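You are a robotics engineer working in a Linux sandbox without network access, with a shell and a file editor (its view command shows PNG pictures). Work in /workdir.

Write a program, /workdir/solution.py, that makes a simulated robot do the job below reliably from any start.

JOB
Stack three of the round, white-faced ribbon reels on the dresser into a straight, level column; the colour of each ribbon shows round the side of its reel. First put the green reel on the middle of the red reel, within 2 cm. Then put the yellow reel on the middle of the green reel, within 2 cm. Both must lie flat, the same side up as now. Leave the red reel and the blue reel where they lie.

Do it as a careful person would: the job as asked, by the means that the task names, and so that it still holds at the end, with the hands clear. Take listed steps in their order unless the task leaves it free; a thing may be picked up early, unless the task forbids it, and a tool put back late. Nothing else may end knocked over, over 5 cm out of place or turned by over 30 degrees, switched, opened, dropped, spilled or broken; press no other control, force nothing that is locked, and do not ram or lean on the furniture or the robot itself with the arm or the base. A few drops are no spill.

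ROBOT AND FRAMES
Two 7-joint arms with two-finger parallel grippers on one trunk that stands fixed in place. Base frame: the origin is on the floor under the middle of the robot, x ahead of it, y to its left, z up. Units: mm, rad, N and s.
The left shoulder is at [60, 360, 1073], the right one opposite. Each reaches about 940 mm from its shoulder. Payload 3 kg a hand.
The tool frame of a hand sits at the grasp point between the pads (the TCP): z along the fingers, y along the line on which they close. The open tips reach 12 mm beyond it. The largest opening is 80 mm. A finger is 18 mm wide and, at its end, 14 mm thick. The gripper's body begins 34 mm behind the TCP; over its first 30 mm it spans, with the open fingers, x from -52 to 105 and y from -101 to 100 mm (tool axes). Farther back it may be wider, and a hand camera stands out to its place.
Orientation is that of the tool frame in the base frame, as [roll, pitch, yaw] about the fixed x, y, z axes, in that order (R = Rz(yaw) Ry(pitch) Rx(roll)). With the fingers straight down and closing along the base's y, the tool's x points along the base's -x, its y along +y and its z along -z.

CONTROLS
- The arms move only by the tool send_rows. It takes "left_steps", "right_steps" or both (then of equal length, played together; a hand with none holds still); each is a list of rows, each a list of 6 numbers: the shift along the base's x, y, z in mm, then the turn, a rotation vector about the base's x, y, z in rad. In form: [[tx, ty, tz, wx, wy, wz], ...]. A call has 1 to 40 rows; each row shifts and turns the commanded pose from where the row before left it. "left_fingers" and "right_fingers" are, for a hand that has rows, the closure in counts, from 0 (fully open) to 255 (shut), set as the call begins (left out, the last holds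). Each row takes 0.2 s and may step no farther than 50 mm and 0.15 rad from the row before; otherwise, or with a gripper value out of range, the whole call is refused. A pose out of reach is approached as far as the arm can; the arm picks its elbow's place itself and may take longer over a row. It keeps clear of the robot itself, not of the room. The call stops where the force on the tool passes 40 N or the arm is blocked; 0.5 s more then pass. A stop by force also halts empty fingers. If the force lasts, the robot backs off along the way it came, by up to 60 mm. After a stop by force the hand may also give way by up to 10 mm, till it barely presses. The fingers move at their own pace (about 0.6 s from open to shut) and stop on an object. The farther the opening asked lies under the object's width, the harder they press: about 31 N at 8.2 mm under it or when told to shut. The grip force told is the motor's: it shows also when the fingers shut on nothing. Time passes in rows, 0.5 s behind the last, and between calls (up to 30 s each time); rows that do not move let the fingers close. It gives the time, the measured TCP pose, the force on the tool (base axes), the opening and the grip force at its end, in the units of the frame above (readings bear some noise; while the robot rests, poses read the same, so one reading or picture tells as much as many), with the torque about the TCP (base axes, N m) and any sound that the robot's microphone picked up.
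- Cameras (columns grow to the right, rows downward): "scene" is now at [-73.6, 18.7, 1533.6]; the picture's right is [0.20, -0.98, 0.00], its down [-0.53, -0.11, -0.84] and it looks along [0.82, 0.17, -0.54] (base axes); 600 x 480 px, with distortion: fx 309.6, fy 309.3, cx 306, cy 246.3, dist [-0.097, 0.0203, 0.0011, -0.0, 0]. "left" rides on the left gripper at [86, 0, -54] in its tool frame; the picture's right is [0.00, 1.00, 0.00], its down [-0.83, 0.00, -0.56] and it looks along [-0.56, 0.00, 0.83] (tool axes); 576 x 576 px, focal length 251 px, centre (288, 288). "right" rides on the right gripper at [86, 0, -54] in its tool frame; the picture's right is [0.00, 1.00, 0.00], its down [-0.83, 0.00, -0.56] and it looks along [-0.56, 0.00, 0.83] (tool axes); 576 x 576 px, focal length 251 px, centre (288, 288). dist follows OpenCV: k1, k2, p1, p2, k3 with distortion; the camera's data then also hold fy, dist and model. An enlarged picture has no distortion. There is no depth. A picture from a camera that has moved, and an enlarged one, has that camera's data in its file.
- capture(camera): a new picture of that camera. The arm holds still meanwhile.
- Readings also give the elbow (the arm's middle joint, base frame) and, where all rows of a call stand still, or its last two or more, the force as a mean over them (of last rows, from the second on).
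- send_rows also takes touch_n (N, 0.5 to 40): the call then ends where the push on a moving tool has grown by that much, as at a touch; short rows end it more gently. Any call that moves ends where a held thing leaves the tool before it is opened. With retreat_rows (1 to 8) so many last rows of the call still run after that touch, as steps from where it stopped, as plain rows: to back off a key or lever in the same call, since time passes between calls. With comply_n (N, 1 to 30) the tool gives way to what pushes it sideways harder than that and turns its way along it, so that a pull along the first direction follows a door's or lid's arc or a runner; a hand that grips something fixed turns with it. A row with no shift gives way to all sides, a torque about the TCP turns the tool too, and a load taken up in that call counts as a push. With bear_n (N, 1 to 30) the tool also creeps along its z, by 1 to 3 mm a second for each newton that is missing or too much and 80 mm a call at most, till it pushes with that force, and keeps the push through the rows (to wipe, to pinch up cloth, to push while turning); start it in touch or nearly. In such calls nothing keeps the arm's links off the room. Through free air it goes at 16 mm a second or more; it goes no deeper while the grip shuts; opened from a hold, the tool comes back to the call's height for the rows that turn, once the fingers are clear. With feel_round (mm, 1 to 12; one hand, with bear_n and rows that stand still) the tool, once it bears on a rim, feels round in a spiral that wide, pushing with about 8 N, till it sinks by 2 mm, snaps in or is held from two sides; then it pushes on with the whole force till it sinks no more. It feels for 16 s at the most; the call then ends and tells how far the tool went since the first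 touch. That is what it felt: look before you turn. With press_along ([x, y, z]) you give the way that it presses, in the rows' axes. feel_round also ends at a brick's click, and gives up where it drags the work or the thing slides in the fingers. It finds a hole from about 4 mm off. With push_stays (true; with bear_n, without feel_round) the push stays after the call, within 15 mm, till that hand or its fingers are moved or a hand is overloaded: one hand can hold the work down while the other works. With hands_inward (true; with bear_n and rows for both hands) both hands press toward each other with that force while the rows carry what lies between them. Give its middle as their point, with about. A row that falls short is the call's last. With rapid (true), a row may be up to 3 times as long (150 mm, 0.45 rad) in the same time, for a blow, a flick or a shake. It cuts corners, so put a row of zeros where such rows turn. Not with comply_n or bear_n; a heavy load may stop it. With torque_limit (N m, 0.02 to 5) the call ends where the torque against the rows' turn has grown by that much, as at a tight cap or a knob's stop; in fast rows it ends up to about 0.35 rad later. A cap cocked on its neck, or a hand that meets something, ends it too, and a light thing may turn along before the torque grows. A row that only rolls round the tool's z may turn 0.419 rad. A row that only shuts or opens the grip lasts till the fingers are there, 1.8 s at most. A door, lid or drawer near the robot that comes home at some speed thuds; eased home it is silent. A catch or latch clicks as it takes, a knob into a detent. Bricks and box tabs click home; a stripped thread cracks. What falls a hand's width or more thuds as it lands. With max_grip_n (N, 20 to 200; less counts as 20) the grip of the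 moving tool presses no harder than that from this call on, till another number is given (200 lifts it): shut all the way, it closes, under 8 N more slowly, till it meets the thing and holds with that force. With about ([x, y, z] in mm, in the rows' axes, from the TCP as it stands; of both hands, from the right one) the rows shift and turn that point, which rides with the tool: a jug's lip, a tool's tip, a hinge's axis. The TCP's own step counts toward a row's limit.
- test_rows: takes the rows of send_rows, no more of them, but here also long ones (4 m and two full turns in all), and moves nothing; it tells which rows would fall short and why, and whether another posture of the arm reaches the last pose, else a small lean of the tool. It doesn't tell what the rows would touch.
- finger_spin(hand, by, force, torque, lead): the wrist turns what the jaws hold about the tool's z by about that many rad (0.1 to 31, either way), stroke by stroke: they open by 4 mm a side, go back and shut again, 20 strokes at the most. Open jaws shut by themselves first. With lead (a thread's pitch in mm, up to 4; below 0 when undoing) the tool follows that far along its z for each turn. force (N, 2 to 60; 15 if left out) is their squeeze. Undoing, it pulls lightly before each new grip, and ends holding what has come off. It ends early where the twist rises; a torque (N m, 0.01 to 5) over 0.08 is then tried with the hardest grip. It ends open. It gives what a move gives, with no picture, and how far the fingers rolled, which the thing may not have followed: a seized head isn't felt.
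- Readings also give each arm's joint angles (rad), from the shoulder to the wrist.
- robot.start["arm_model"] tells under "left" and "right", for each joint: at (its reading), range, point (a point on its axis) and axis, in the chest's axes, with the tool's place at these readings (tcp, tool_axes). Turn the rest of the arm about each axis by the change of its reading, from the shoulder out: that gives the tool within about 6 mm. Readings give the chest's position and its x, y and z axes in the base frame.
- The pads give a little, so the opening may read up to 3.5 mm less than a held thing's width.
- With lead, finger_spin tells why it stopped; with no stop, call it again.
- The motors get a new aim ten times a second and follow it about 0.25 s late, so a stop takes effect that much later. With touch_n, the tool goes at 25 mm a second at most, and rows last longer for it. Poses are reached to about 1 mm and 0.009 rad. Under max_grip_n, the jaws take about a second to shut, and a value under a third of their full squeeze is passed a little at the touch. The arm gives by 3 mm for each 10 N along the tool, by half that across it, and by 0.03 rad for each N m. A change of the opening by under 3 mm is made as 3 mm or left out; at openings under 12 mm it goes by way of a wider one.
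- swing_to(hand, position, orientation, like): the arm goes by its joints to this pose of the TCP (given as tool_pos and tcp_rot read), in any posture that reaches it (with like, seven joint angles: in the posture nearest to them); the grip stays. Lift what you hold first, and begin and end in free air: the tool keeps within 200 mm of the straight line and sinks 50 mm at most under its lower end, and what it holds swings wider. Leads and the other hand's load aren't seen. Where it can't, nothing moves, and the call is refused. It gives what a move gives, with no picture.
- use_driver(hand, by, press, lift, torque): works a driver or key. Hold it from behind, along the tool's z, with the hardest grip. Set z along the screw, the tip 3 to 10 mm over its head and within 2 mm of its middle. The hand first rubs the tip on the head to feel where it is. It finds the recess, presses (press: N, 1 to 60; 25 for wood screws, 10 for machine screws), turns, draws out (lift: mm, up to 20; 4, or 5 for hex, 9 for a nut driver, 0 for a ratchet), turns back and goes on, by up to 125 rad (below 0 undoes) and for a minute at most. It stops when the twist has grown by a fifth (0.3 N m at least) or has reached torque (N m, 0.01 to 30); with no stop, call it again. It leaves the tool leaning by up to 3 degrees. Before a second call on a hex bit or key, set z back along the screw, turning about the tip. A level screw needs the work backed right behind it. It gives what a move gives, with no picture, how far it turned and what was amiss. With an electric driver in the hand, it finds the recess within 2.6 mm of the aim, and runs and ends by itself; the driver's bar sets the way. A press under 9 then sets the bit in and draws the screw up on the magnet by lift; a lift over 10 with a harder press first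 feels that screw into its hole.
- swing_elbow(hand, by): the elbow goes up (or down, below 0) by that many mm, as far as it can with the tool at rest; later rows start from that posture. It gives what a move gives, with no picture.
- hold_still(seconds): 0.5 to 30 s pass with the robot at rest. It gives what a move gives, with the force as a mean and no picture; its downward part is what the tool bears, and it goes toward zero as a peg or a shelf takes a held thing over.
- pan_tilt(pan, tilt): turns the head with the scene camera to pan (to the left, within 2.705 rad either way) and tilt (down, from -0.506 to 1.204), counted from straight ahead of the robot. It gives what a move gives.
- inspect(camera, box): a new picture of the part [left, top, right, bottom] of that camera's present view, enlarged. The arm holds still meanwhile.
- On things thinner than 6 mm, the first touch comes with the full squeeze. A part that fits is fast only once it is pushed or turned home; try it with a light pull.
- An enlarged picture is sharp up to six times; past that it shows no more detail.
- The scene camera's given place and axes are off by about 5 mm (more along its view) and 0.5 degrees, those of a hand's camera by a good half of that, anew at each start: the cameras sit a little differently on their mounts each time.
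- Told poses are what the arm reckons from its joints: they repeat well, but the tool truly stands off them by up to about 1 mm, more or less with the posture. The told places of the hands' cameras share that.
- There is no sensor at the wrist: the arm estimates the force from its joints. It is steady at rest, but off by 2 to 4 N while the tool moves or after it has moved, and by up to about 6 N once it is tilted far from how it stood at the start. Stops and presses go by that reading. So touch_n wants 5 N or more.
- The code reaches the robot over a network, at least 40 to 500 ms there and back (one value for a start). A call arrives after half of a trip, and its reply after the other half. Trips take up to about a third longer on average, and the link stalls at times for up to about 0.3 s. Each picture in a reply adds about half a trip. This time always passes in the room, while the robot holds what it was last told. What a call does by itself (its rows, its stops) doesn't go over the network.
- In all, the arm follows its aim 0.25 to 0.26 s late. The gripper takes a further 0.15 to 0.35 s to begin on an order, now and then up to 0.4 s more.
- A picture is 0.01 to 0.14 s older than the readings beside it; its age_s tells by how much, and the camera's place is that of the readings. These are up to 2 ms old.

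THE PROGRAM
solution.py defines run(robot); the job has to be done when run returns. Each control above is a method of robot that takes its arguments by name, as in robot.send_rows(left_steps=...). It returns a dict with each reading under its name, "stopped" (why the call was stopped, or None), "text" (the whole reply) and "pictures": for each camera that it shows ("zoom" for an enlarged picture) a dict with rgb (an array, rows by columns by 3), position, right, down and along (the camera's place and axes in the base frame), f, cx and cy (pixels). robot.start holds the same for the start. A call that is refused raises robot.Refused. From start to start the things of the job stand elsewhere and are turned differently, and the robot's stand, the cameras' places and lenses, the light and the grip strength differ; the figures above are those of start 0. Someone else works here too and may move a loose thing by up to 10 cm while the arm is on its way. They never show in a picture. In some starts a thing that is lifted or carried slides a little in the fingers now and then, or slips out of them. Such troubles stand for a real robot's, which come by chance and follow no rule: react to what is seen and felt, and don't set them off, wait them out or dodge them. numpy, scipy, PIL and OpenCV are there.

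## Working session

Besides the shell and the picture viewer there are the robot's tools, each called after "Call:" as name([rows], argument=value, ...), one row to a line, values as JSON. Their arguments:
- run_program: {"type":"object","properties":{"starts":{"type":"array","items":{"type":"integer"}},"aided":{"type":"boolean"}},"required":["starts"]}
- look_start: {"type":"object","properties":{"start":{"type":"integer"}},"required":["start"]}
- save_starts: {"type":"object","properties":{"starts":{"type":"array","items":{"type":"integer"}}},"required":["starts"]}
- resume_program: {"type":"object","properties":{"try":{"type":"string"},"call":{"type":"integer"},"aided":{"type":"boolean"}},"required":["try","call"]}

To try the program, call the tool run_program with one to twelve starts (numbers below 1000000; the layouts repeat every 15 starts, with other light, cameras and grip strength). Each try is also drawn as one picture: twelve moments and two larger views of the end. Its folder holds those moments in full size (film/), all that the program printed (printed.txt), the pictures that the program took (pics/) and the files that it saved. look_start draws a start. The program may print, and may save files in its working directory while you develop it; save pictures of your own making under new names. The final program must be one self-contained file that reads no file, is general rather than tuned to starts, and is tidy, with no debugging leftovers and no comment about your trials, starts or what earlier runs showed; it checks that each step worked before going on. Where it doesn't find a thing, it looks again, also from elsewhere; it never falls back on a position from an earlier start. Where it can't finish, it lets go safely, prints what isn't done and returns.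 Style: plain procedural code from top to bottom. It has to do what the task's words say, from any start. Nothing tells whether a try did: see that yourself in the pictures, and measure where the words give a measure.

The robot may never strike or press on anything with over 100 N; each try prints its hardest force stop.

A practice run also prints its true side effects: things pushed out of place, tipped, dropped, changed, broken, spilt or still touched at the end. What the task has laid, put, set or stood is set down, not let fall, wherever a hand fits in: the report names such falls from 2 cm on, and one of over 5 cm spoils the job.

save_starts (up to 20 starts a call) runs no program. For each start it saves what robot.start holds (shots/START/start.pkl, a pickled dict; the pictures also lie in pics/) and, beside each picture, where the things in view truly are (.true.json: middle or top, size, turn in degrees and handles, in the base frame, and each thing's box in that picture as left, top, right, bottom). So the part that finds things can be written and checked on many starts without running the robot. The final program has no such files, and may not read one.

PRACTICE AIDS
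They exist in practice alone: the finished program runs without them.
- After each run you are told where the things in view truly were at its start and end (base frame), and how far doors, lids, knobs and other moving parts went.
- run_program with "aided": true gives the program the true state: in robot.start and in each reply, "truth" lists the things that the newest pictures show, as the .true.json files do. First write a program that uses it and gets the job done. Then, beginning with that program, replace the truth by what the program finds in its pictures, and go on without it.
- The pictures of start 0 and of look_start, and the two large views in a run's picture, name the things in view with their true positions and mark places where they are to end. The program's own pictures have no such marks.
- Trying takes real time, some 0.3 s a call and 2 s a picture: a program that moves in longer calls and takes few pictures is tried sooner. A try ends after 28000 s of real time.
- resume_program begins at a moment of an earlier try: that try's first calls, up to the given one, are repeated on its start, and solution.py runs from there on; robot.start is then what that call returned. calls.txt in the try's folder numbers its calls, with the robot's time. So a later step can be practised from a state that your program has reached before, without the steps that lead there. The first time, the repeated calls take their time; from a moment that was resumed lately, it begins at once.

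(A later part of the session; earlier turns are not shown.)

View /workdir/m.png

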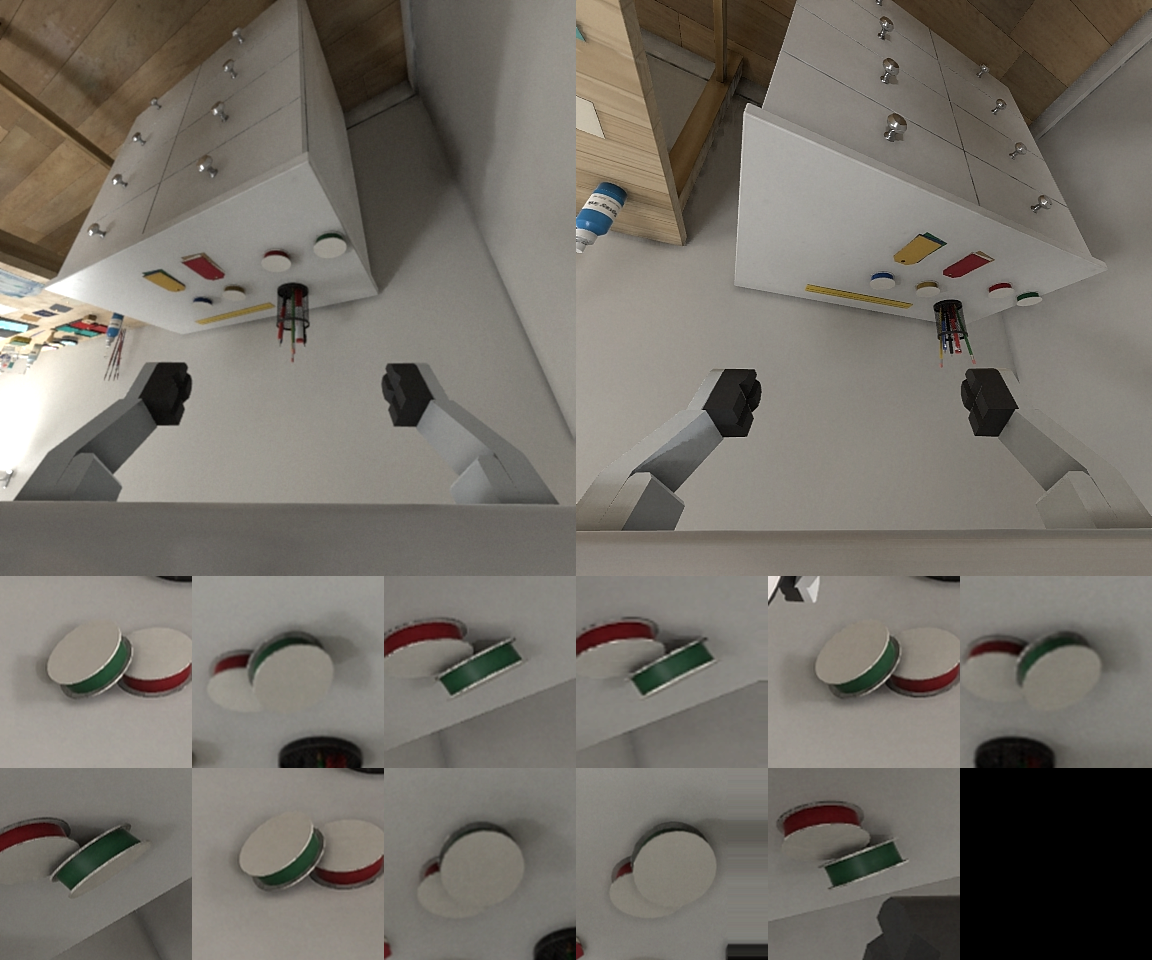

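```bash
cd /workdir && cat main.py
```

```text
"""Stack the green ribbon reel on the red one, then the yellow reel on the green one.

Units are mm and rad in the base frame. A hand's pose is the array
[x, y, z, heading, lean]: the fingers close along a level line and lean from
straight down toward the heading. A reel that is gripped and set down with the
same lean stays level, and the lean gives the arm the reach that it needs.

The dict `world` holds what is known so far: the robot's last reading, the
dresser's height, the middles of the reels and the place of the pen pot.
"""
import itertools

import cv2
import numpy as np
from scipy.optimize import least_squares
from scipy.spatial.transform import Rotation
from scipy.special import expit

# The job: (reel, the reel it goes on), in order.
STEPS = [("green", "red"), ("yellow", "green")]
STACK_TOLERANCE = 9.0
MAX_ROUNDS = 12

# The things on the dresser.
REEL_RADIUS, REEL_HEIGHT = 30.0, 18.0
RIBBON_RADIUS, RIBBON_WIDTH = 26.0, 15.0
# Hue, spread of the hue (degrees) and least saturation of each ribbon.
RIBBONS = {"red": (355, 20, 0.24), "yellow": (42, 18, 0.25),
           "green": (140, 40, 0.10), "blue": (215, 25, 0.25)}
POT_RADIUS, PENS_RADIUS, PENS_HEIGHT = 40.0, 48.0, 180.0
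FLAT_THINGS_HEIGHT = 4.0

# The space ahead of the robot that the cameras search.
ZONE_X, ZONE_Y, ZONE_Z = (540, 1000), (-480, 360), (750, 990)

# The robot.
HANDS = ("left", "right")
CAMERAS = ("scene", *HANDS)
SHOULDERS = {"left": np.array([60.0, 360.0, 1073.0]), "right": np.array([60.0, -360.0, 1073.0])}
SHOULDER_TO_WRIST, WRIST_OFFSET, WRIST_TO_TCP = 719.0, 88.0, 207.0
FINGERS_DOWN = Rotation.from_matrix(np.diag([-1.0, 1.0, -1.0]))
# Boxes (x, y and z ranges in tool axes) that enclose the open hand.
FINGER_BOXES = [((-10, 10), (side * 38, side * 56), (-8, 12)) for side in (1, -1)]
BODY_BOXES = [((-12, 12), (side * 38, side * 68), (-37, -12)) for side in (1, -1)] + [
    ((-24, 24), (-102, 102), (-70, -35)), ((-32, 32), (-102, 102), (-105, -70)),
    ((-54, -30), (-45, 45), (-88, -50)), ((-55, 55), (-90, 90), (-270, -105)),
    ((75, 98), (-16, 16), (-90, -55)), ((98, 112), (-16, 16), (-90, -74))]
# Corners of an open pad as the hand's camera sees it: innermost and foremost.
PAD_INNER_CORNER, PAD_FRONT_CORNER = (-7.0, 0.0, 10.5), (8.0, 0.0, 10.5)
# Poses from which both hands look over the dresser; the first is where they rest.
LOOKOUTS = [{"left": (490, 320, 1150, -0.5, 0.5), "right": (490, -380, 1150, 0.45, 0.5)},
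            {"left": (540, 190, 1100, -0.1, 0.4), "right": (540, -200, 1100, 0.1, 0.4)},
            {"left": (620, 330, 1120, -0.9, 0.3), "right": (620, -420, 1120, 0.9, 0.3)}]
LEANS = np.radians([10, 14, 18, 21, 24, 27, 30, 32])
TIP_GAP = 2.5
HOVER_GAP = 14.0
GRIP_FORCE, TOUCH_FORCE = 22, 6
OPEN, SHUT = 0, 255
UP = np.array([0.0, 0.0, 1.0])


class Setback(Exception):
    """A step did not go as planned; the dresser has to be looked at anew."""


# ---------------------------------------------------------------- pictures

def unit(vectors):
    return vectors / np.linalg.norm(vectors, axis=-1, keepdims=True)


def project(picture, points):
    """Columns and rows at which points show in a picture."""
    offset = np.asarray(points, float) - picture["position"]
    scale = picture["f"] / np.maximum(offset @ picture["along"], 1.0)
    return (picture["cx"] + scale * (offset @ picture["right"]),
            picture["cy"] + scale * (offset @ picture["down"]))


def pixel_rays(picture, cols, rows):
    x = (cols + 0.5 - picture["cx"]) / picture["f"]
    y = (rows + 0.5 - picture["cy"]) / picture["f"]
    return unit(picture["along"] + x[:, None] * picture["right"] + y[:, None] * picture["down"])


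def hsv_at(picture, points):
    """Hue, saturation and brightness where points show; NaN outside the picture."""
    cols, rows = (np.floor(v).astype(int) for v in project(picture, points))
    height, width = picture["hsv"].shape[:2]
    inside = (cols >= 0) & (cols < width) & (rows >= 0) & (rows < height)
    values = picture["hsv"][rows.clip(0, height - 1), cols.clip(0, width - 1)]
    return np.where(inside[..., None], values, np.nan)


def prepared(picture, shift):
    """The picture with its camera's place corrected and its colours balanced to white."""
    rgb = cv2.GaussianBlur(picture["rgb"].astype(np.float32), (0, 0), 1.0)
    pixels = rgb[::4, ::4].reshape(-1, 3)
    light = pixels.sum(axis=1)
    white = np.maximum(np.median(pixels[light >= np.median(light)], axis=0), 1)
    axes = np.array([picture["right"], picture["down"], picture["along"]])
    return dict(picture, position=picture["position"] + shift @ axes,
                hsv=cv2.cvtColor(rgb / white, cv2.COLOR_RGB2HSV))


def photograph(robot, world, camera, *regions):
    """One enlarged picture for each region, a box given by its x, y and z ranges."""
    whole = robot.capture(camera=camera)["pictures"][camera]
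    height, width = whole["rgb"].shape[:2]
    pictures = []
    for region in regions:
        cols, rows = project(whole, list(itertools.product(*region)))
        cols, rows = cols.clip(0, width), rows.clip(0, height)
        if min(np.ptp(cols), np.ptp(rows)) > 20:
            box = [int(cols.min()), int(rows.min()), int(cols.max()), int(rows.max())]
            zoom = robot.inspect(camera=camera, box=box)["pictures"]["zoom"]
            pictures.append(prepared(zoom, world["camera shift"][camera]))
    return pictures


def camera_shift(robot, world, hand):
    """How far a hand's camera sits off its told place (right, down, along), by the open pads."""
    picture = prepared(robot.capture(camera=hand)["pictures"][hand], np.zeros(3))
    position, rotation = tool_frame(world, hand)
    inner, front = position + rotation.apply([PAD_INNER_CORNER, PAD_FRONT_CORNER])
    middle, row = (int(v) for v in project(picture, inner))
    first_row = row - 42
    light = picture["hsv"][first_row:row + 20, :, 2]
    dark = light < 0.62 * np.median(light[:, middle - 60:middle + 60])
    pad_cols = np.flatnonzero(dark.sum(axis=0) >= 3)
    if not (pad_cols < middle).any() or not (pad_cols > middle).any():
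        return np.zeros(3)
    left, right = pad_cols[pad_cols < middle].max() + 1, pad_cols[pad_cols > middle].min()
    top = first_row + np.mean([np.argmax(dark[:, start:start + 40].sum(axis=1) >= 10)
                               for start in (max(left - 40, 0), right)])
    inner, front = inner - picture["position"], front - picture["position"]
    along = inner @ picture["along"] - world["reading"][hand + "_width"] * picture["f"] / (right - left)
    sideways = inner @ picture["right"] - (
        ((left + right) / 2 - picture["cx"]) * (inner @ picture["along"] - along) / picture["f"])
    down = front @ picture["down"] - (
        (top - picture["cy"]) * (front @ picture["along"] - along) / picture["f"])
    shift = np.array([sideways, down, along])
    return shift if np.abs(shift).max() < 8 else np.zeros(3)


# ---------------------------------------------------------------- finding things

def ribbon_margin(eye, rays, middle, axis):
    """How far inside the visible part of a reel's ribbon each ray passes (below 0: outside)."""
    eye_z, rays_z = (eye - middle) @ axis, rays @ axis
    flat_eye = eye - middle - eye_z * axis
    flat_square = np.maximum(1 - rays_z ** 2, 1e-6)
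    nearest = -(rays @ flat_eye) / flat_square
    miss_square = np.maximum(flat_eye @ flat_eye - nearest ** 2 * flat_square, 0)
    margin = RIBBON_RADIUS - np.sqrt(miss_square)
    for radius in (RIBBON_RADIUS, REEL_RADIUS):
        hit = nearest - np.sqrt(np.maximum(radius ** 2 - miss_square, 0) / flat_square)
        between_flanges = RIBBON_WIDTH / 2 - np.abs(eye_z + hit * rays_z)
        margin = np.minimum(margin, between_flanges * np.sqrt(flat_square))
    return margin


def fit_reel(picture, blob, tilted):
    """The reel whose ribbon best covers a coloured blob, and how well it does (0 to 1)."""
    eye = picture["position"]
    rows, cols = np.nonzero(blob)
    rays = pixel_rays(picture, cols, rows)
    sight = unit(rays.mean(axis=0))
    side = unit(np.cross(UP, sight))
    distance = 2 * RIBBON_RADIUS / max(np.ptp(rays @ side), 1e-3)
    guess = eye + distance * sight + 0.75 * RIBBON_RADIUS * (np.cross(side, UP) - sight)

    pad = 3 + np.ptp(cols) // 8
    step = 1 + int(np.sqrt(len(rows) / 1500))
    rows, cols = np.mgrid[max(rows.min() - pad, 0):min(rows.max() + pad, blob.shape[0]):step,
                          max(cols.min() - pad, 0):min(cols.max() + pad, blob.shape[1]):step]
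    rays, seen = pixel_rays(picture, cols.ravel(), rows.ravel()), blob[rows, cols].ravel()

    def axis(x):
        return unit(np.array([x[3], x[4], REEL_RADIUS])) if tilted else UP

    def margin(x):
        return ribbon_margin(eye, rays, guess + x[:3], axis(x))

    x = np.zeros(5 if tilted else 3)
    for softness in (1.2, 0.3):
        x = least_squares(lambda x: expit(margin(x) / softness) - seen, x, max_nfev=25, ftol=1e-4).x
    drawn = margin(x) > 0
    return {"middle": guess + x[:3], "axis": axis(x), "eye": eye,
            "match": (drawn & seen).sum() / (drawn | seen).sum()}


def sightings(picture, colour, tilted=False):
    """All blobs of a ribbon's colour that have the shape of a ribbon on its reel."""
    hue, spread, palest = RIBBONS[colour]
    hues, saturation, brightness = cv2.split(picture["hsv"])
    mask = (np.abs((hues - hue + 180) % 360 - 180) < spread) & (saturation > palest) & (brightness > 0.06)
    count, labels, stats, _ = cv2.connectedComponentsWithStats(mask.astype(np.uint8), connectivity=4)
    found = []
    for label in range(1, count):
        left, top, width, height, area = stats[label]
        cut_off = min(left, top) == 0 or left + width == mask.shape[1] or top + height == mask.shape[0]
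        if cut_off or area < 60 or width < 18:
            continue
        blob = labels == label
        if np.median(saturation[blob]) > palest + 0.1:
            found.append(fit_reel(picture, blob, tilted))
    return [reel for reel in found if reel["match"] > 0.7]


def spread_of(sighting):
    """Covariance of a sighting: its direction is much surer than its distance."""
    sight = sighting["middle"] - sighting["eye"]
    across = 1.0 + 0.007 * np.linalg.norm(sight)
    return across ** 2 * np.eye(3) + 0.09 ** 2 * np.outer(sight, sight)


def agree(one, other):
    gap = one["middle"] - other["middle"]
    return gap @ np.linalg.solve(spread_of(one) + spread_of(other), gap) < 3.5 ** 2


def triangulate_reel(pictures, colour, heights):
    """A reel's middle from the sightings that agree best, or None if they don't pin it down."""
    seen = [s for picture in pictures for s in sightings(picture, colour)]
    best, best_support = None, 0.15
    for anchor in seen:
        group = [s for s in seen if agree(anchor, s)]
        weights = [np.linalg.inv(spread_of(s)) for s in group]
        spread = np.linalg.inv(sum(weights))
        middle = spread @ sum(w @ s["middle"] for w, s in zip(weights, group))
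        in_zone = all(low < v < high for v, (low, high) in zip(middle, (ZONE_X, ZONE_Y, heights)))
        support = sum(s["match"] - 0.7 for s in group)
        if in_zone and np.trace(spread) < 18 ** 2 and support > best_support:
            best, best_support = middle, support
    return best


def ring(radius, angles):
    return radius * np.stack([np.cos(angles), np.sin(angles), np.zeros_like(angles)], axis=-1)


def find_pot(pictures, table):
    """The place of the pen pot: a dark column with a round foot on the bright dresser."""
    places = np.stack(np.meshgrid(np.arange(*ZONE_X, 4.0), np.arange(*ZONE_Y, 4.0), table), -1).reshape(-1, 3)
    contrasts = []
    for picture in pictures:
        to_eye = picture["position"] - places
        facing = np.arctan2(to_eye[:, 1], to_eye[:, 0])[:, None]
        foot = places[:, None] + ring(POT_RADIUS - 3, facing + np.linspace(-1.3, 1.3, 7)) + 6 * UP
        column = places[:, None] + np.array([10, 30, 50, 70])[:, None] * UP
        around = places[:, None] + ring(POT_RADIUS + 7, facing + np.linspace(-1.6, 1.6, 9))
        dark = hsv_at(picture, np.hstack([foot, column]))[..., 2].mean(axis=1)
        bright = hsv_at(picture, around)[..., 2].mean(axis=1)
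        contrasts.append(1 - dark / np.maximum(bright, 0.3))
    views = np.isfinite(contrasts).sum(axis=0)
    contrast = np.nansum(contrasts, axis=0) / np.maximum(views, 2)
    return places[contrast.argmax()] if contrast.max() > 0.5 else None


def level_of(world, middle):
    """0 for a reel that lies on the dresser, 1 for one on another reel, and so on."""
    return int(round((middle[2] - world["table"]) / REEL_HEIGHT - 0.5))


def apart(one, other):
    return np.linalg.norm(one[:2] - other[:2])


def covers(upper, lower):
    return apart(upper, lower) < 1.5 * REEL_RADIUS and upper[2] - lower[2] > REEL_HEIGHT / 2


def look_over_dresser(robot, world, colours):
    """Update the given reels and the pot from all cameras; returns the colours not found."""
    table = world["table"]
    height = (np.mean(ZONE_Z) if table is None else table + REEL_HEIGHT,)
    depth, half_way = (ZONE_X[0] + 30, ZONE_X[1] - 30), np.mean(ZONE_Y)
    halves = [(depth, (half_way - 45, ZONE_Y[1]), height), (depth, (ZONE_Y[0], half_way + 45), height)]
    pictures = [picture for camera in CAMERAS for picture in photograph(robot, world, camera, *halves)]
    heights = ZONE_Z if table is None else (table - 5, table + 4 * REEL_HEIGHT)
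    found = {colour: triangulate_reel(pictures, colour, heights) for colour in colours}
    found = {colour: middle for colour, middle in found.items() if middle is not None}
    if table is None and len(found) >= 2:
        world["table"] = np.median([middle[2] for middle in found.values()]) - REEL_HEIGHT / 2
    if world["table"] is not None:
        pot = find_pot(pictures, world["table"])
        world["pot"] = world["pot"] if pot is None else pot
    hidden = [colour for colour, middle in world["reels"].items()
              if any(covers(upper, middle) for upper in found.values())]
    world["reels"].update(found)
    world["pictures"] = pictures
    return [colour for colour in colours if colour not in found and colour not in hidden]


def survey(robot, world):
    """Find everything with empty hands, from further lookouts if need be; tells what is missing."""
    missing = list(RIBBONS)
    for lookout in LOOKOUTS:
        move_both(robot, world, lookout)
        missing = look_over_dresser(robot, world, missing)
        if not missing and world["pot"] is not None:
            break
    move_both(robot, world, LOOKOUTS[0])
    return missing


def look_closely(robot, world, hand, expected, within=25.0):
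    """Measure reels ({colour: expected middle}) in one enlarged picture of a hand's camera."""
    middles = np.array(list(expected.values()))
    margin = np.array([40.0, 40.0, 16.0])
    region = list(zip(middles.min(axis=0) - margin, middles.max(axis=0) + margin))
    pictures = photograph(robot, world, hand, region)
< truncated lines 315-373 >
...inders."""
    beside = np.linalg.norm(points[:, None, :2] - columns[:, :2], axis=2) - columns[:, 2]
    above = points[:, None, 2] - columns[:, 3]
    return np.hypot(beside.clip(0), above.clip(0)).min()


def clearance(world, pose, columns):
    """The open hand's least distance from the obstacles, the dresser and the wall behind it."""
    rotation = rotation_of(pose)
    body = pose[:3] + rotation.apply(BODY_POINTS)
    hand = np.vstack([body, pose[:3] + rotation.apply(FINGER_POINTS)])
    everything = obstacles(world)
    wall = (everything[:, 0] + everything[:, 2]).max() + 40
    return min(gap_to(hand, columns), wall - hand[:, 0].max(),
               body[:, 2].min() - world["table"] - FLAT_THINGS_HEIGHT)


def best_heading(world, hand, lean, middle, without):
    """The best (merit, heading) for holding a reel at `middle`; the merit is -inf if none is safe."""
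    columns = obstacles(world, without)
    beside = np.array([c for c in columns if apart(c, middle) > REEL_RADIUS])
    outward = np.arctan2(middle[1] - SHOULDERS[hand][1], middle[0] - SHOULDERS[hand][0])
    best = (-np.inf, outward)
    for turn in np.radians(np.arange(-80, 81, 8)):
        pose = grip_pose(middle, outward + turn, lean)
        reach = spare_reach(hand, pose)
        room = clearance(world, pose, columns) if reach > 3 else 0
        if room > 3:
            line_of_sight = middle - np.array([[30], [50]]) * ring(1.0, pose[3])
            view = gap_to(line_of_sight, beside)
            merit = min(room, 18) + 0.5 * min(reach, 24) + 0.2 * min(view, 25) - 5 * abs(turn)
            best = max(best, (merit, pose[3]))
    return best


def plan_move(world, colour, goal):
    """The best (hand, lean, heading) for gripping a reel that is to go to `goal`, or None."""
    best, best_merit = None, -np.inf
    for hand, lean in itertools.product(HANDS, LEANS):
        pick_merit, heading = best_heading(world, hand, lean, world["reels"][colour], [colour])
        if pick_merit > best_merit:
            place_merit, _ = best_heading(world, hand, lean, goal, [colour])
            merit = min(pick_merit, place_merit) - 6 * abs(lean - 0.3)
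            if merit > best_merit:
                best, best_merit = (hand, lean, heading), merit
    return best


def free_spots(world, colour):
    """Middles for a reel on bare parts of the dresser, those nearest to both arms first."""
    middles = list(world["reels"].values())
    patch = np.vstack([ring(radius, np.linspace(0, 2 * np.pi, 16)) for radius in (0, 15, 30, 42)])
    columns = obstacles(world, [colour])
    spots = []
    for one, other in itertools.combinations(middles, 2):
        for share, nearer in itertools.product(np.linspace(0, 1, 11), (0, 30)):
            spot = np.array([*(one + share * (other - one))[:2] - [nearer, 0], world["table"]])
            colours = np.vstack([hsv_at(picture, spot + patch) for picture in world["pictures"]])
            bare = np.mean(colours[np.isfinite(colours[:, 1]), 1] > 0.25) < 0.02
            supported = spot[0] >= min(middle[0] for middle in middles)
            if bare and supported and gap_to(spot[None], columns) > REEL_RADIUS + 25:
                spots.append(spot + REEL_HEIGHT / 2 * UP)
    return sorted(spots, key=lambda spot: max(apart(spot, shoulder) for shoulder in SHOULDERS.values()))


def route(world, hand, start, goal, held=None):
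    """Waypoints to `goal`: straight if that is clear, else higher or nearer to the robot."""
    columns = obstacles(world, [held])
    rim = ring(REEL_RADIUS, np.linspace(0, 2 * np.pi, 20)) - REEL_HEIGHT / 2 * UP

    def room(pose):
        gaps = [clearance(world, pose, columns), spare_reach(hand, pose) + 8]
        if held:
            gaps.append(gap_to(pose[:3] - grip_offset(*pose[3:]) + rim, columns))
        return min(gaps)

    wanted = min(10, room(start) - 1, room(goal) - 1)
    best, best_room = None, -np.inf
    for back, up in sorted(itertools.product((0, 40, 80, 140), (0, 12, 25, 50)), key=lambda o: o[0] + 4 * o[1]):
        raised = shifted(start, up)
        poses = [start, raised, shifted((raised + goal) / 2, up / 2, back), goal]
        least = min(room(pose) for a, b in zip(poses, poses[1:]) for pose in np.linspace(a, b, 14))
        if least > best_room:
            best, best_room = poses[1:], least
        if least >= wanted:
            break
    return best


# ---------------------------------------------------------------- moving

def tool_frame(world, hand):
    reading = world["reading"]
    return np.array(reading[hand + "_tool_pos"]), Rotation.from_euler("xyz", reading[hand + "_tcp_rot"])


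def pose_of(world, hand):
    position, rotation = tool_frame(world, hand)
    _, closing, along = rotation.as_matrix().T
    heading = np.arctan2(-closing[0], closing[1])
    return np.array([*position, heading, np.arctan2(along @ ring(1.0, heading), -along[2])])


def rows_through(world, hand, waypoints, step, count=None):
    """Rows that lead a hand from where it is through the waypoints."""
    poses = [pose_of(world, hand)]
    for waypoint in waypoints:
        gap = waypoint - poses[-1]
        needed = max(np.linalg.norm(gap[:3]) / step, np.linalg.norm(gap[3:]) / 0.09)
        poses += list(np.linspace(poses[-1], waypoint, (count or int(needed) + 1) + 1)[1:])
    rotations = [tool_frame(world, hand)[1]] + [rotation_of(pose) for pose in poses[1:]]
    return [[*(poses[i + 1] - poses[i])[:3].tolist(), *(rotations[i + 1] * rotations[i].inv()).as_rotvec().tolist()]
            for i in range(len(poses) - 1)]


def send(robot, world, hand, rows, **options):
    """Play rows on one hand; returns why they were stopped, or None."""
    for first in range(0, len(rows), 40):
        world["reading"] = robot.send_rows(**{hand + "_steps": rows[first:first + 40]}, **options)
        if world["reading"]["stopped"]:
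            return world["reading"]["stopped"]
    return None


def move(robot, world, hand, waypoints, step=25.0):
    """Move a hand through free air and make sure that it arrives."""
    for _ in range(2):
        stopped = send(robot, world, hand, rows_through(world, hand, waypoints, step))
        if stopped:
            raise Setback(f"the {hand} hand was stopped: {stopped}")
        waypoints = waypoints[-1:]
        miss = np.linalg.norm(pose_of(world, hand)[:3] - waypoints[0][:3])
        if miss < 3:
            return
    if miss > 6:
        raise Setback(f"the {hand} hand fell {miss:.0f} mm short")


def move_both(robot, world, goals):
    """Move both empty hands at once, high above the dresser."""
    goals = {hand: np.array(goals[hand], float) for hand in HANDS}
    if all(np.linalg.norm(pose_of(world, hand)[:3] - goals[hand][:3]) < 10 for hand in HANDS):
        return
    count = min(40, max(len(rows_through(world, hand, [goals[hand]], 30.0)) for hand in HANDS))
    world["reading"] = robot.send_rows(**{hand + "_steps": rows_through(world, hand, [goals[hand]], 30.0, count)
                                          for hand in HANDS})


def set_fingers(robot, world, hand, closure):
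    send(robot, world, hand, [[0.0] * 6] * 6, **{hand + "_fingers": closure}, max_grip_n=GRIP_FORCE)


def holds_reel(world, hand):
    return abs(world["reading"][hand + "_width"] - 2 * REEL_RADIUS + 2) < 6 and world["reading"][hand + "_grip_force"] > 5


def feel_down(robot, world, hand, expected, lowest):
    """Lower a hand to `lowest`, slowly from near the `expected` height on; True if it touched."""
    pose = pose_of(world, hand)
    fast = max(pose[2] - expected - 5, 0)
    slow = max(pose[2] - fast - lowest, 0)
    rows = [[0, 0, -float(way) / count, 0, 0, 0]
            for way, count in ((fast, int(np.ceil(fast / 3))), (slow, int(np.ceil(slow / 1.2))))
            for _ in range(count)]
    return bool(send(robot, world, hand, rows, touch_n=TOUCH_FORCE))


def withdraw(robot, world, hand):
    """Take an open hand straight up out of the work, then back to where it rests."""
    pose = pose_of(world, hand)
    move(robot, world, hand, [shifted(pose, up=max(world["table"] + 85 - pose[2], 15))], step=12.0)
    move(robot, world, hand, route(world, hand, pose_of(world, hand), np.array(LOOKOUTS[0][hand], float)), 30.0)


# ---------------------------------------------------------------- the job

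def pick_up(robot, world, hand, colour, heading, lean):
    """Grip a reel across its middle and lift it a little."""
    middle = world["reels"][colour]
    level = level_of(world, middle)
    viewpoint = shifted(grip_pose(middle, heading, lean), up=60, back=15)
    move(robot, world, hand, route(world, hand, pose_of(world, hand), viewpoint), step=30.0)
    middle = look_closely(robot, world, hand, {colour: middle})[colour]
    if middle is None:
        raise Setback(f"the {colour} reel is no longer where it was seen")

    grip = grip_pose(np.array([*middle[:2], world["table"] + (level + 0.5) * REEL_HEIGHT]), heading, lean)
    move(robot, world, hand, [shifted(grip, up=45), shifted(grip, up=24)], step=10.0)
    if level == 0:
        touched = feel_down(robot, world, hand, grip[2] - TIP_GAP, grip[2] - TIP_GAP - 8)
        rise = pose_of(world, hand)[2] + TIP_GAP - grip[2]
        if not touched or rise > 9:
            raise Setback(f"the fingers did not come down on the dresser beside the {colour} reel")
        grip[2] += rise
        world["table"] += rise
        move(robot, world, hand, [grip])
    elif feel_down(robot, world, hand, grip[2], grip[2] + 1):
        raise Setback(f"the fingers met something beside the {colour} reel")

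    set_fingers(robot, world, hand, SHUT)
    if not holds_reel(world, hand):
        raise Setback(f"the fingers did not get hold of the {colour} reel")
    move(robot, world, hand, [shifted(grip, up=HOVER_GAP + 4)], step=6.0)


def resting_place(world, base):
    """The middle of a reel that lies on the reel `base`."""
    middle = world["reels"][base]
    return np.array([*middle[:2], world["table"] + (level_of(world, middle) + 1.5) * REEL_HEIGHT])


def carry_over(robot, world, hand, colour, goal):
    """Carry the held reel until it hangs just above `goal`; False if the hand can't go there."""
    pose = pose_of(world, hand)
    merit, heading = best_heading(world, hand, pose[4], goal, [colour])
    if merit == -np.inf:
        return False
    hover = shifted(grip_pose(goal, heading, pose[4]), up=HOVER_GAP)
    move(robot, world, hand, route(world, hand, pose, hover, held=colour), step=18.0)
    if not holds_reel(world, hand):
        raise Setback(f"the {colour} reel slipped out of the fingers")
    return True


def held_middle(world, hand):
    pose = pose_of(world, hand)
    return pose[:3] - grip_offset(*pose[3:])


def set_down(robot, world, hand, colour, goal):
    """Lower the held reel until it rests at the height of `goal`, then let go."""
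    pose = pose_of(world, hand)
    height = grip_pose(goal, *pose[3:])[2]
    if not feel_down(robot, world, hand, height, height - 8):
        print(f"felt nothing under the {colour} reel")
    world["reels"][colour] = held_middle(world, hand)
    set_fingers(robot, world, hand, OPEN)


def put_aside(robot, world, hand, colour):
    """Set the held reel down on a bare part of the dresser."""
    for spot in free_spots(world, colour) + [world["reels"][colour]]:
        if carry_over(robot, world, hand, colour, spot):
            break
    set_down(robot, world, hand, colour, spot)


def put_on(robot, world, hand, colour, base):
    """Set the held reel on the middle of `base`, following it if that has been moved."""
    for _ in range(3):
        goal = resting_place(world, base)
        if not carry_over(robot, world, hand, colour, goal):
            break
        held = held_middle(world, hand)
        seen = look_closely(robot, world, hand, {colour: held, base: world["reels"][base]})
        if seen[base] is not None:
            offset = seen[base] - (held if seen[colour] is None else seen[colour])
            move(robot, world, hand, [pose_of(world, hand) + [*offset[:2], 0, 0, 0]], step=6.0)
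            set_down(robot, world, hand, colour, goal)
            return
        print(f"the {base} reel is no longer where it was seen")
        look_over_dresser(robot, world, [other for other in RIBBONS if other != colour])
    put_aside(robot, world, hand, colour)


def stacked(world, colour, base):
    upper, lower = world["reels"][colour], world["reels"][base]
    return apart(upper, lower) < STACK_TOLERANCE and abs(upper[2] - lower[2] - REEL_HEIGHT) < 7


def do_step(robot, world, colour, base):
    """One move toward having `colour` on `base`: directly, or by first putting a reel aside."""
    reels = world["reels"]
    in_the_way = [other for other, _ in STEPS if other != colour
                  and (covers(reels[other], reels[colour]) or covers(reels[other], reels[base]))]
    plan = None if in_the_way else plan_move(world, colour, resting_place(world, base))
    if plan is None:
        colour, base = (in_the_way or [colour])[-1], None
        plans = (plan_move(world, colour, spot) for spot in free_spots(world, colour)[:8])
        plan = next(filter(None, plans), None)
    if plan is None:
        raise Setback(f"there is no safe way to grip the {colour} reel")
    hand, lean, heading = plan
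    try:
        pick_up(robot, world, hand, colour, heading, lean)
        if base is None:
            put_aside(robot, world, hand, colour)
        else:
            put_on(robot, world, hand, colour, base)
    finally:
        if holds_reel(world, hand):
            set_down(robot, world, hand, colour, np.array([0, 0, world["table"] + REEL_HEIGHT / 2]))
        elif world["reading"][hand + "_width"] < 75:
            set_fingers(robot, world, hand, OPEN)
        withdraw(robot, world, hand)


def run(robot):
    world = {"reading": robot.start, "table": None, "reels": {}, "pot": None, "pictures": [],
             "camera shift": {camera: np.zeros(3) for camera in CAMERAS}}
    move_both(robot, world, LOOKOUTS[0])
    world["reading"] = robot.pan_tilt(pan=-0.05, tilt=0.68)
    for hand in HANDS:
        world["camera shift"][hand] = camera_shift(robot, world, hand)

    for round_number in range(MAX_ROUNDS + 1):
        missing = [colour for colour in survey(robot, world) if any(colour in step for step in STEPS)]
        if missing:
            print("not done: could not find the reel with the ribbon in", " or ".join(missing))
            return
        to_do = [step for step in STEPS if not stacked(world, *step)]
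        if not to_do:
            for colour, base in STEPS:
                print(f"done: {colour} lies on {base}, {apart(world['reels'][colour], world['reels'][base]):.1f} mm off its middle")
            return
        if round_number < MAX_ROUNDS:
            try:
                do_step(robot, world, *to_do[0])
            except (Setback, robot.Refused) as setback:
                print(setback)
    print("not done:", ", ".join(f"{colour} is not on {base}" for colour, base in to_do))
```

```bash
cd /workdir && cat devfoot.py data.py t4.py t5.py; ls; ls runs
```

```text
# ---- dev harness
import pickle as _pk, time as _tm
_run = run
_LOG = []
def _r(v): return np.round(np.asarray(v, float), 1).tolist()
class _Spy:
    def __init__(s, r): s._r = r; s.start = r.start; s.Refused = r.Refused; s.n = 0; s.f = open('trace.txt', 'w')
    def __getattr__(s, name):
        fn = getattr(s._r, name)
        def call(**k):
            o = fn(**k); s.n += 1
            T = o.get('truth') or []
            T = T if isinstance(T, list) else T['things']
            T = [(t['centre'], t['tilt']) for t in T if t['name'] == 'ribbon reel']
            if name == 'send_rows':
                for h in HANDS:
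                    if h + '_steps' in k:
                        rows = np.array(k[h + '_steps'])
                        print(s.n, o['time_s'], h, len(rows), _r(rows.sum(0)[:3]), {a: b for a, b in k.items() if 'steps' not in a}, '->', o[h + '_tool_pos'], 'F', o[h + '_wrist_force'], 'w', o[h + '_width'], o[h + '_grip_force'], 'elb', o[h + '_elbow'], o['stopped'], [l for l in o['text'].split('\n') if 'sound' in l or 'short' in l], file=s.f, flush=True)
            elif name == 'inspect':
                print(s.n, 'inspect', k['camera'], T, file=s.f, flush=True)
                _LOG.append((s.n, k['camera'], o['pictures']['zoom'], T))
            elif name == 'capture' and s.n < 6:
                _LOG.append((s.n, 'raw' + k['camera'], o['pictures'][k['camera']], T))
            return o
        return call
def _wrap(name, show):
    fn = globals()[name]
    def w(*a, **k):
        o = fn(*a, **k); print('   #', name, show(a, o), file=_SPY.f, flush=True); return o
    globals()[name] = w
_wrap('camera_shift', lambda a, o: _r(o))
_wrap('look_over_dresser', lambda a, o: ({c: _r(m) for c, m in a[1]['reels'].items()}, 'pot', a[1]['pot'], 'table', a[1]['table'], 'missing', o))
_wrap('look_closely', lambda a, o: {c: None if m is None else _r(m) for c, m in o.items()})
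_wrap('plan_move', lambda a, o: (a[1], o and (o[0], _r(np.degrees(o[1:])))))
def run(robot):
    global _SPY
    _SPY = _Spy(robot)
    try: _run(_SPY)
    finally: _pk.dump(_LOG, open('log.pkl', 'wb'))
import pickle,glob,numpy as np,re
def things(r):
    T=r.get('truth',[]);return T if isinstance(T,list) else T['things']
def load(pattern='runs/004_*'):
    out=[]
    for d in sorted(glob.glob(pattern)):
        for kind,cam,r in pickle.load(open(d+'/log.pkl','rb')):
            p=r['pictures'].get('zoom') or r['pictures'][cam]
            out.append((d[5:],kind,cam,p,np.array([t['centre'] for t in things(r) if t['name']=='ribbon reel'])))
    return out
from main import *
from data import *
import time
np.set_printoptions(precision=1,suppress=True)
D=load()
for run_ in sorted({d[0] for d in D}):
    t=time.time()
    pics=[prepared(d[3],np.zeros(3)) for d in D if d[0]==run_ and d[1]=='zoom']
    T=np.vstack([d[4] for d in D if d[0]==run_ and d[1] in('zoom','raw')])
    o=[];R={}
    for c in RIBBONS:
        m=triangulate_reel(pics,c,ZONE_Z);R[c]=m
        o.append((c,None if m is None else m-T[np.linalg.norm(T-m,axis=1).argmin()]))
    t1=time.time();pot=find_pot(pics,860.);t2=time.time()
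    w={'reels':R,'table':860.,'pot':pot,'pictures':pics}
    p1=plan_move(w,'green',resting_place(w,'red'));t3=time.time()
    w['reels']['green']=resting_place(w,'red')
    p2=plan_move(w,'yellow',resting_place(w,'green'))
    print(run_,*[f'{c} {e}' for c,e in o],pot,'t %.1f %.1f %.1f'%(t1-t,t2-t1,t3-t2),[p and (p[0],np.degrees(p[1:])) for p in (p1,p2)],len(free_spots(w,'yellow')))
from main import *
import pickle
np.set_printoptions(precision=1,suppress=True)
L=pickle.load(open('runs/005_start0/log.pkl','rb'))
ims=[l[2]['rgb'][...,::-1] for l in L if l[1] in('rawleft','rawright')]
Z=[l for l in L if l[0]>26]
T=np.array([749,162,881.])
crops=[]
for n,cam,p,_ in Z:
    p=prepared(p,np.zeros(3));u,v=project(p,T)
    if not(20<u<p['rgb'].shape[1]-20 and 20<v<p['rgb'].shape[0]-20): continue
    w=70*p['f']/((T-p['position'])@p['along'])
    crops.append(cv2.resize(cv2.getRectSubPix(p['rgb'][...,::-1].copy(),(int(2*w),int(2*w)),(float(u),float(v))),(192,192),interpolation=cv2.INTER_CUBIC))
    for t in(False,True):
        print(n,cam,t,[(s['middle']-T,np.degrees(np.arcsin(s['axis'][:2])),round(s['match'],2)) for s in sightings(p,'green',t)])
while len(crops)%6: crops.append(crops[0]*0)
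cv2.imwrite('m.png',np.clip(1.8*np.vstack([np.hstack(ims)]+[np.hstack(crops[i:i+6]) for i in range(0,len(crops),6)]),0,255).astype('u1'))
data.py
devfoot.py
m.png
m2.png
m_left0.png
m_left1.png
m_right0.png
m_right1.png
m_scene0.png
m_scene1.png
main.py
perc.py
pics
prof.png
prof.py
runs
shots
solution.py
start0
t1.py
t2.py
t3.py
t4.py
t5.py
tab.py
002_start0
003_start0
004_start1
004_start10
004_start12
004_start13
004_start14
004_start3
004_start6
004_start8
005_start0
006_start0
```

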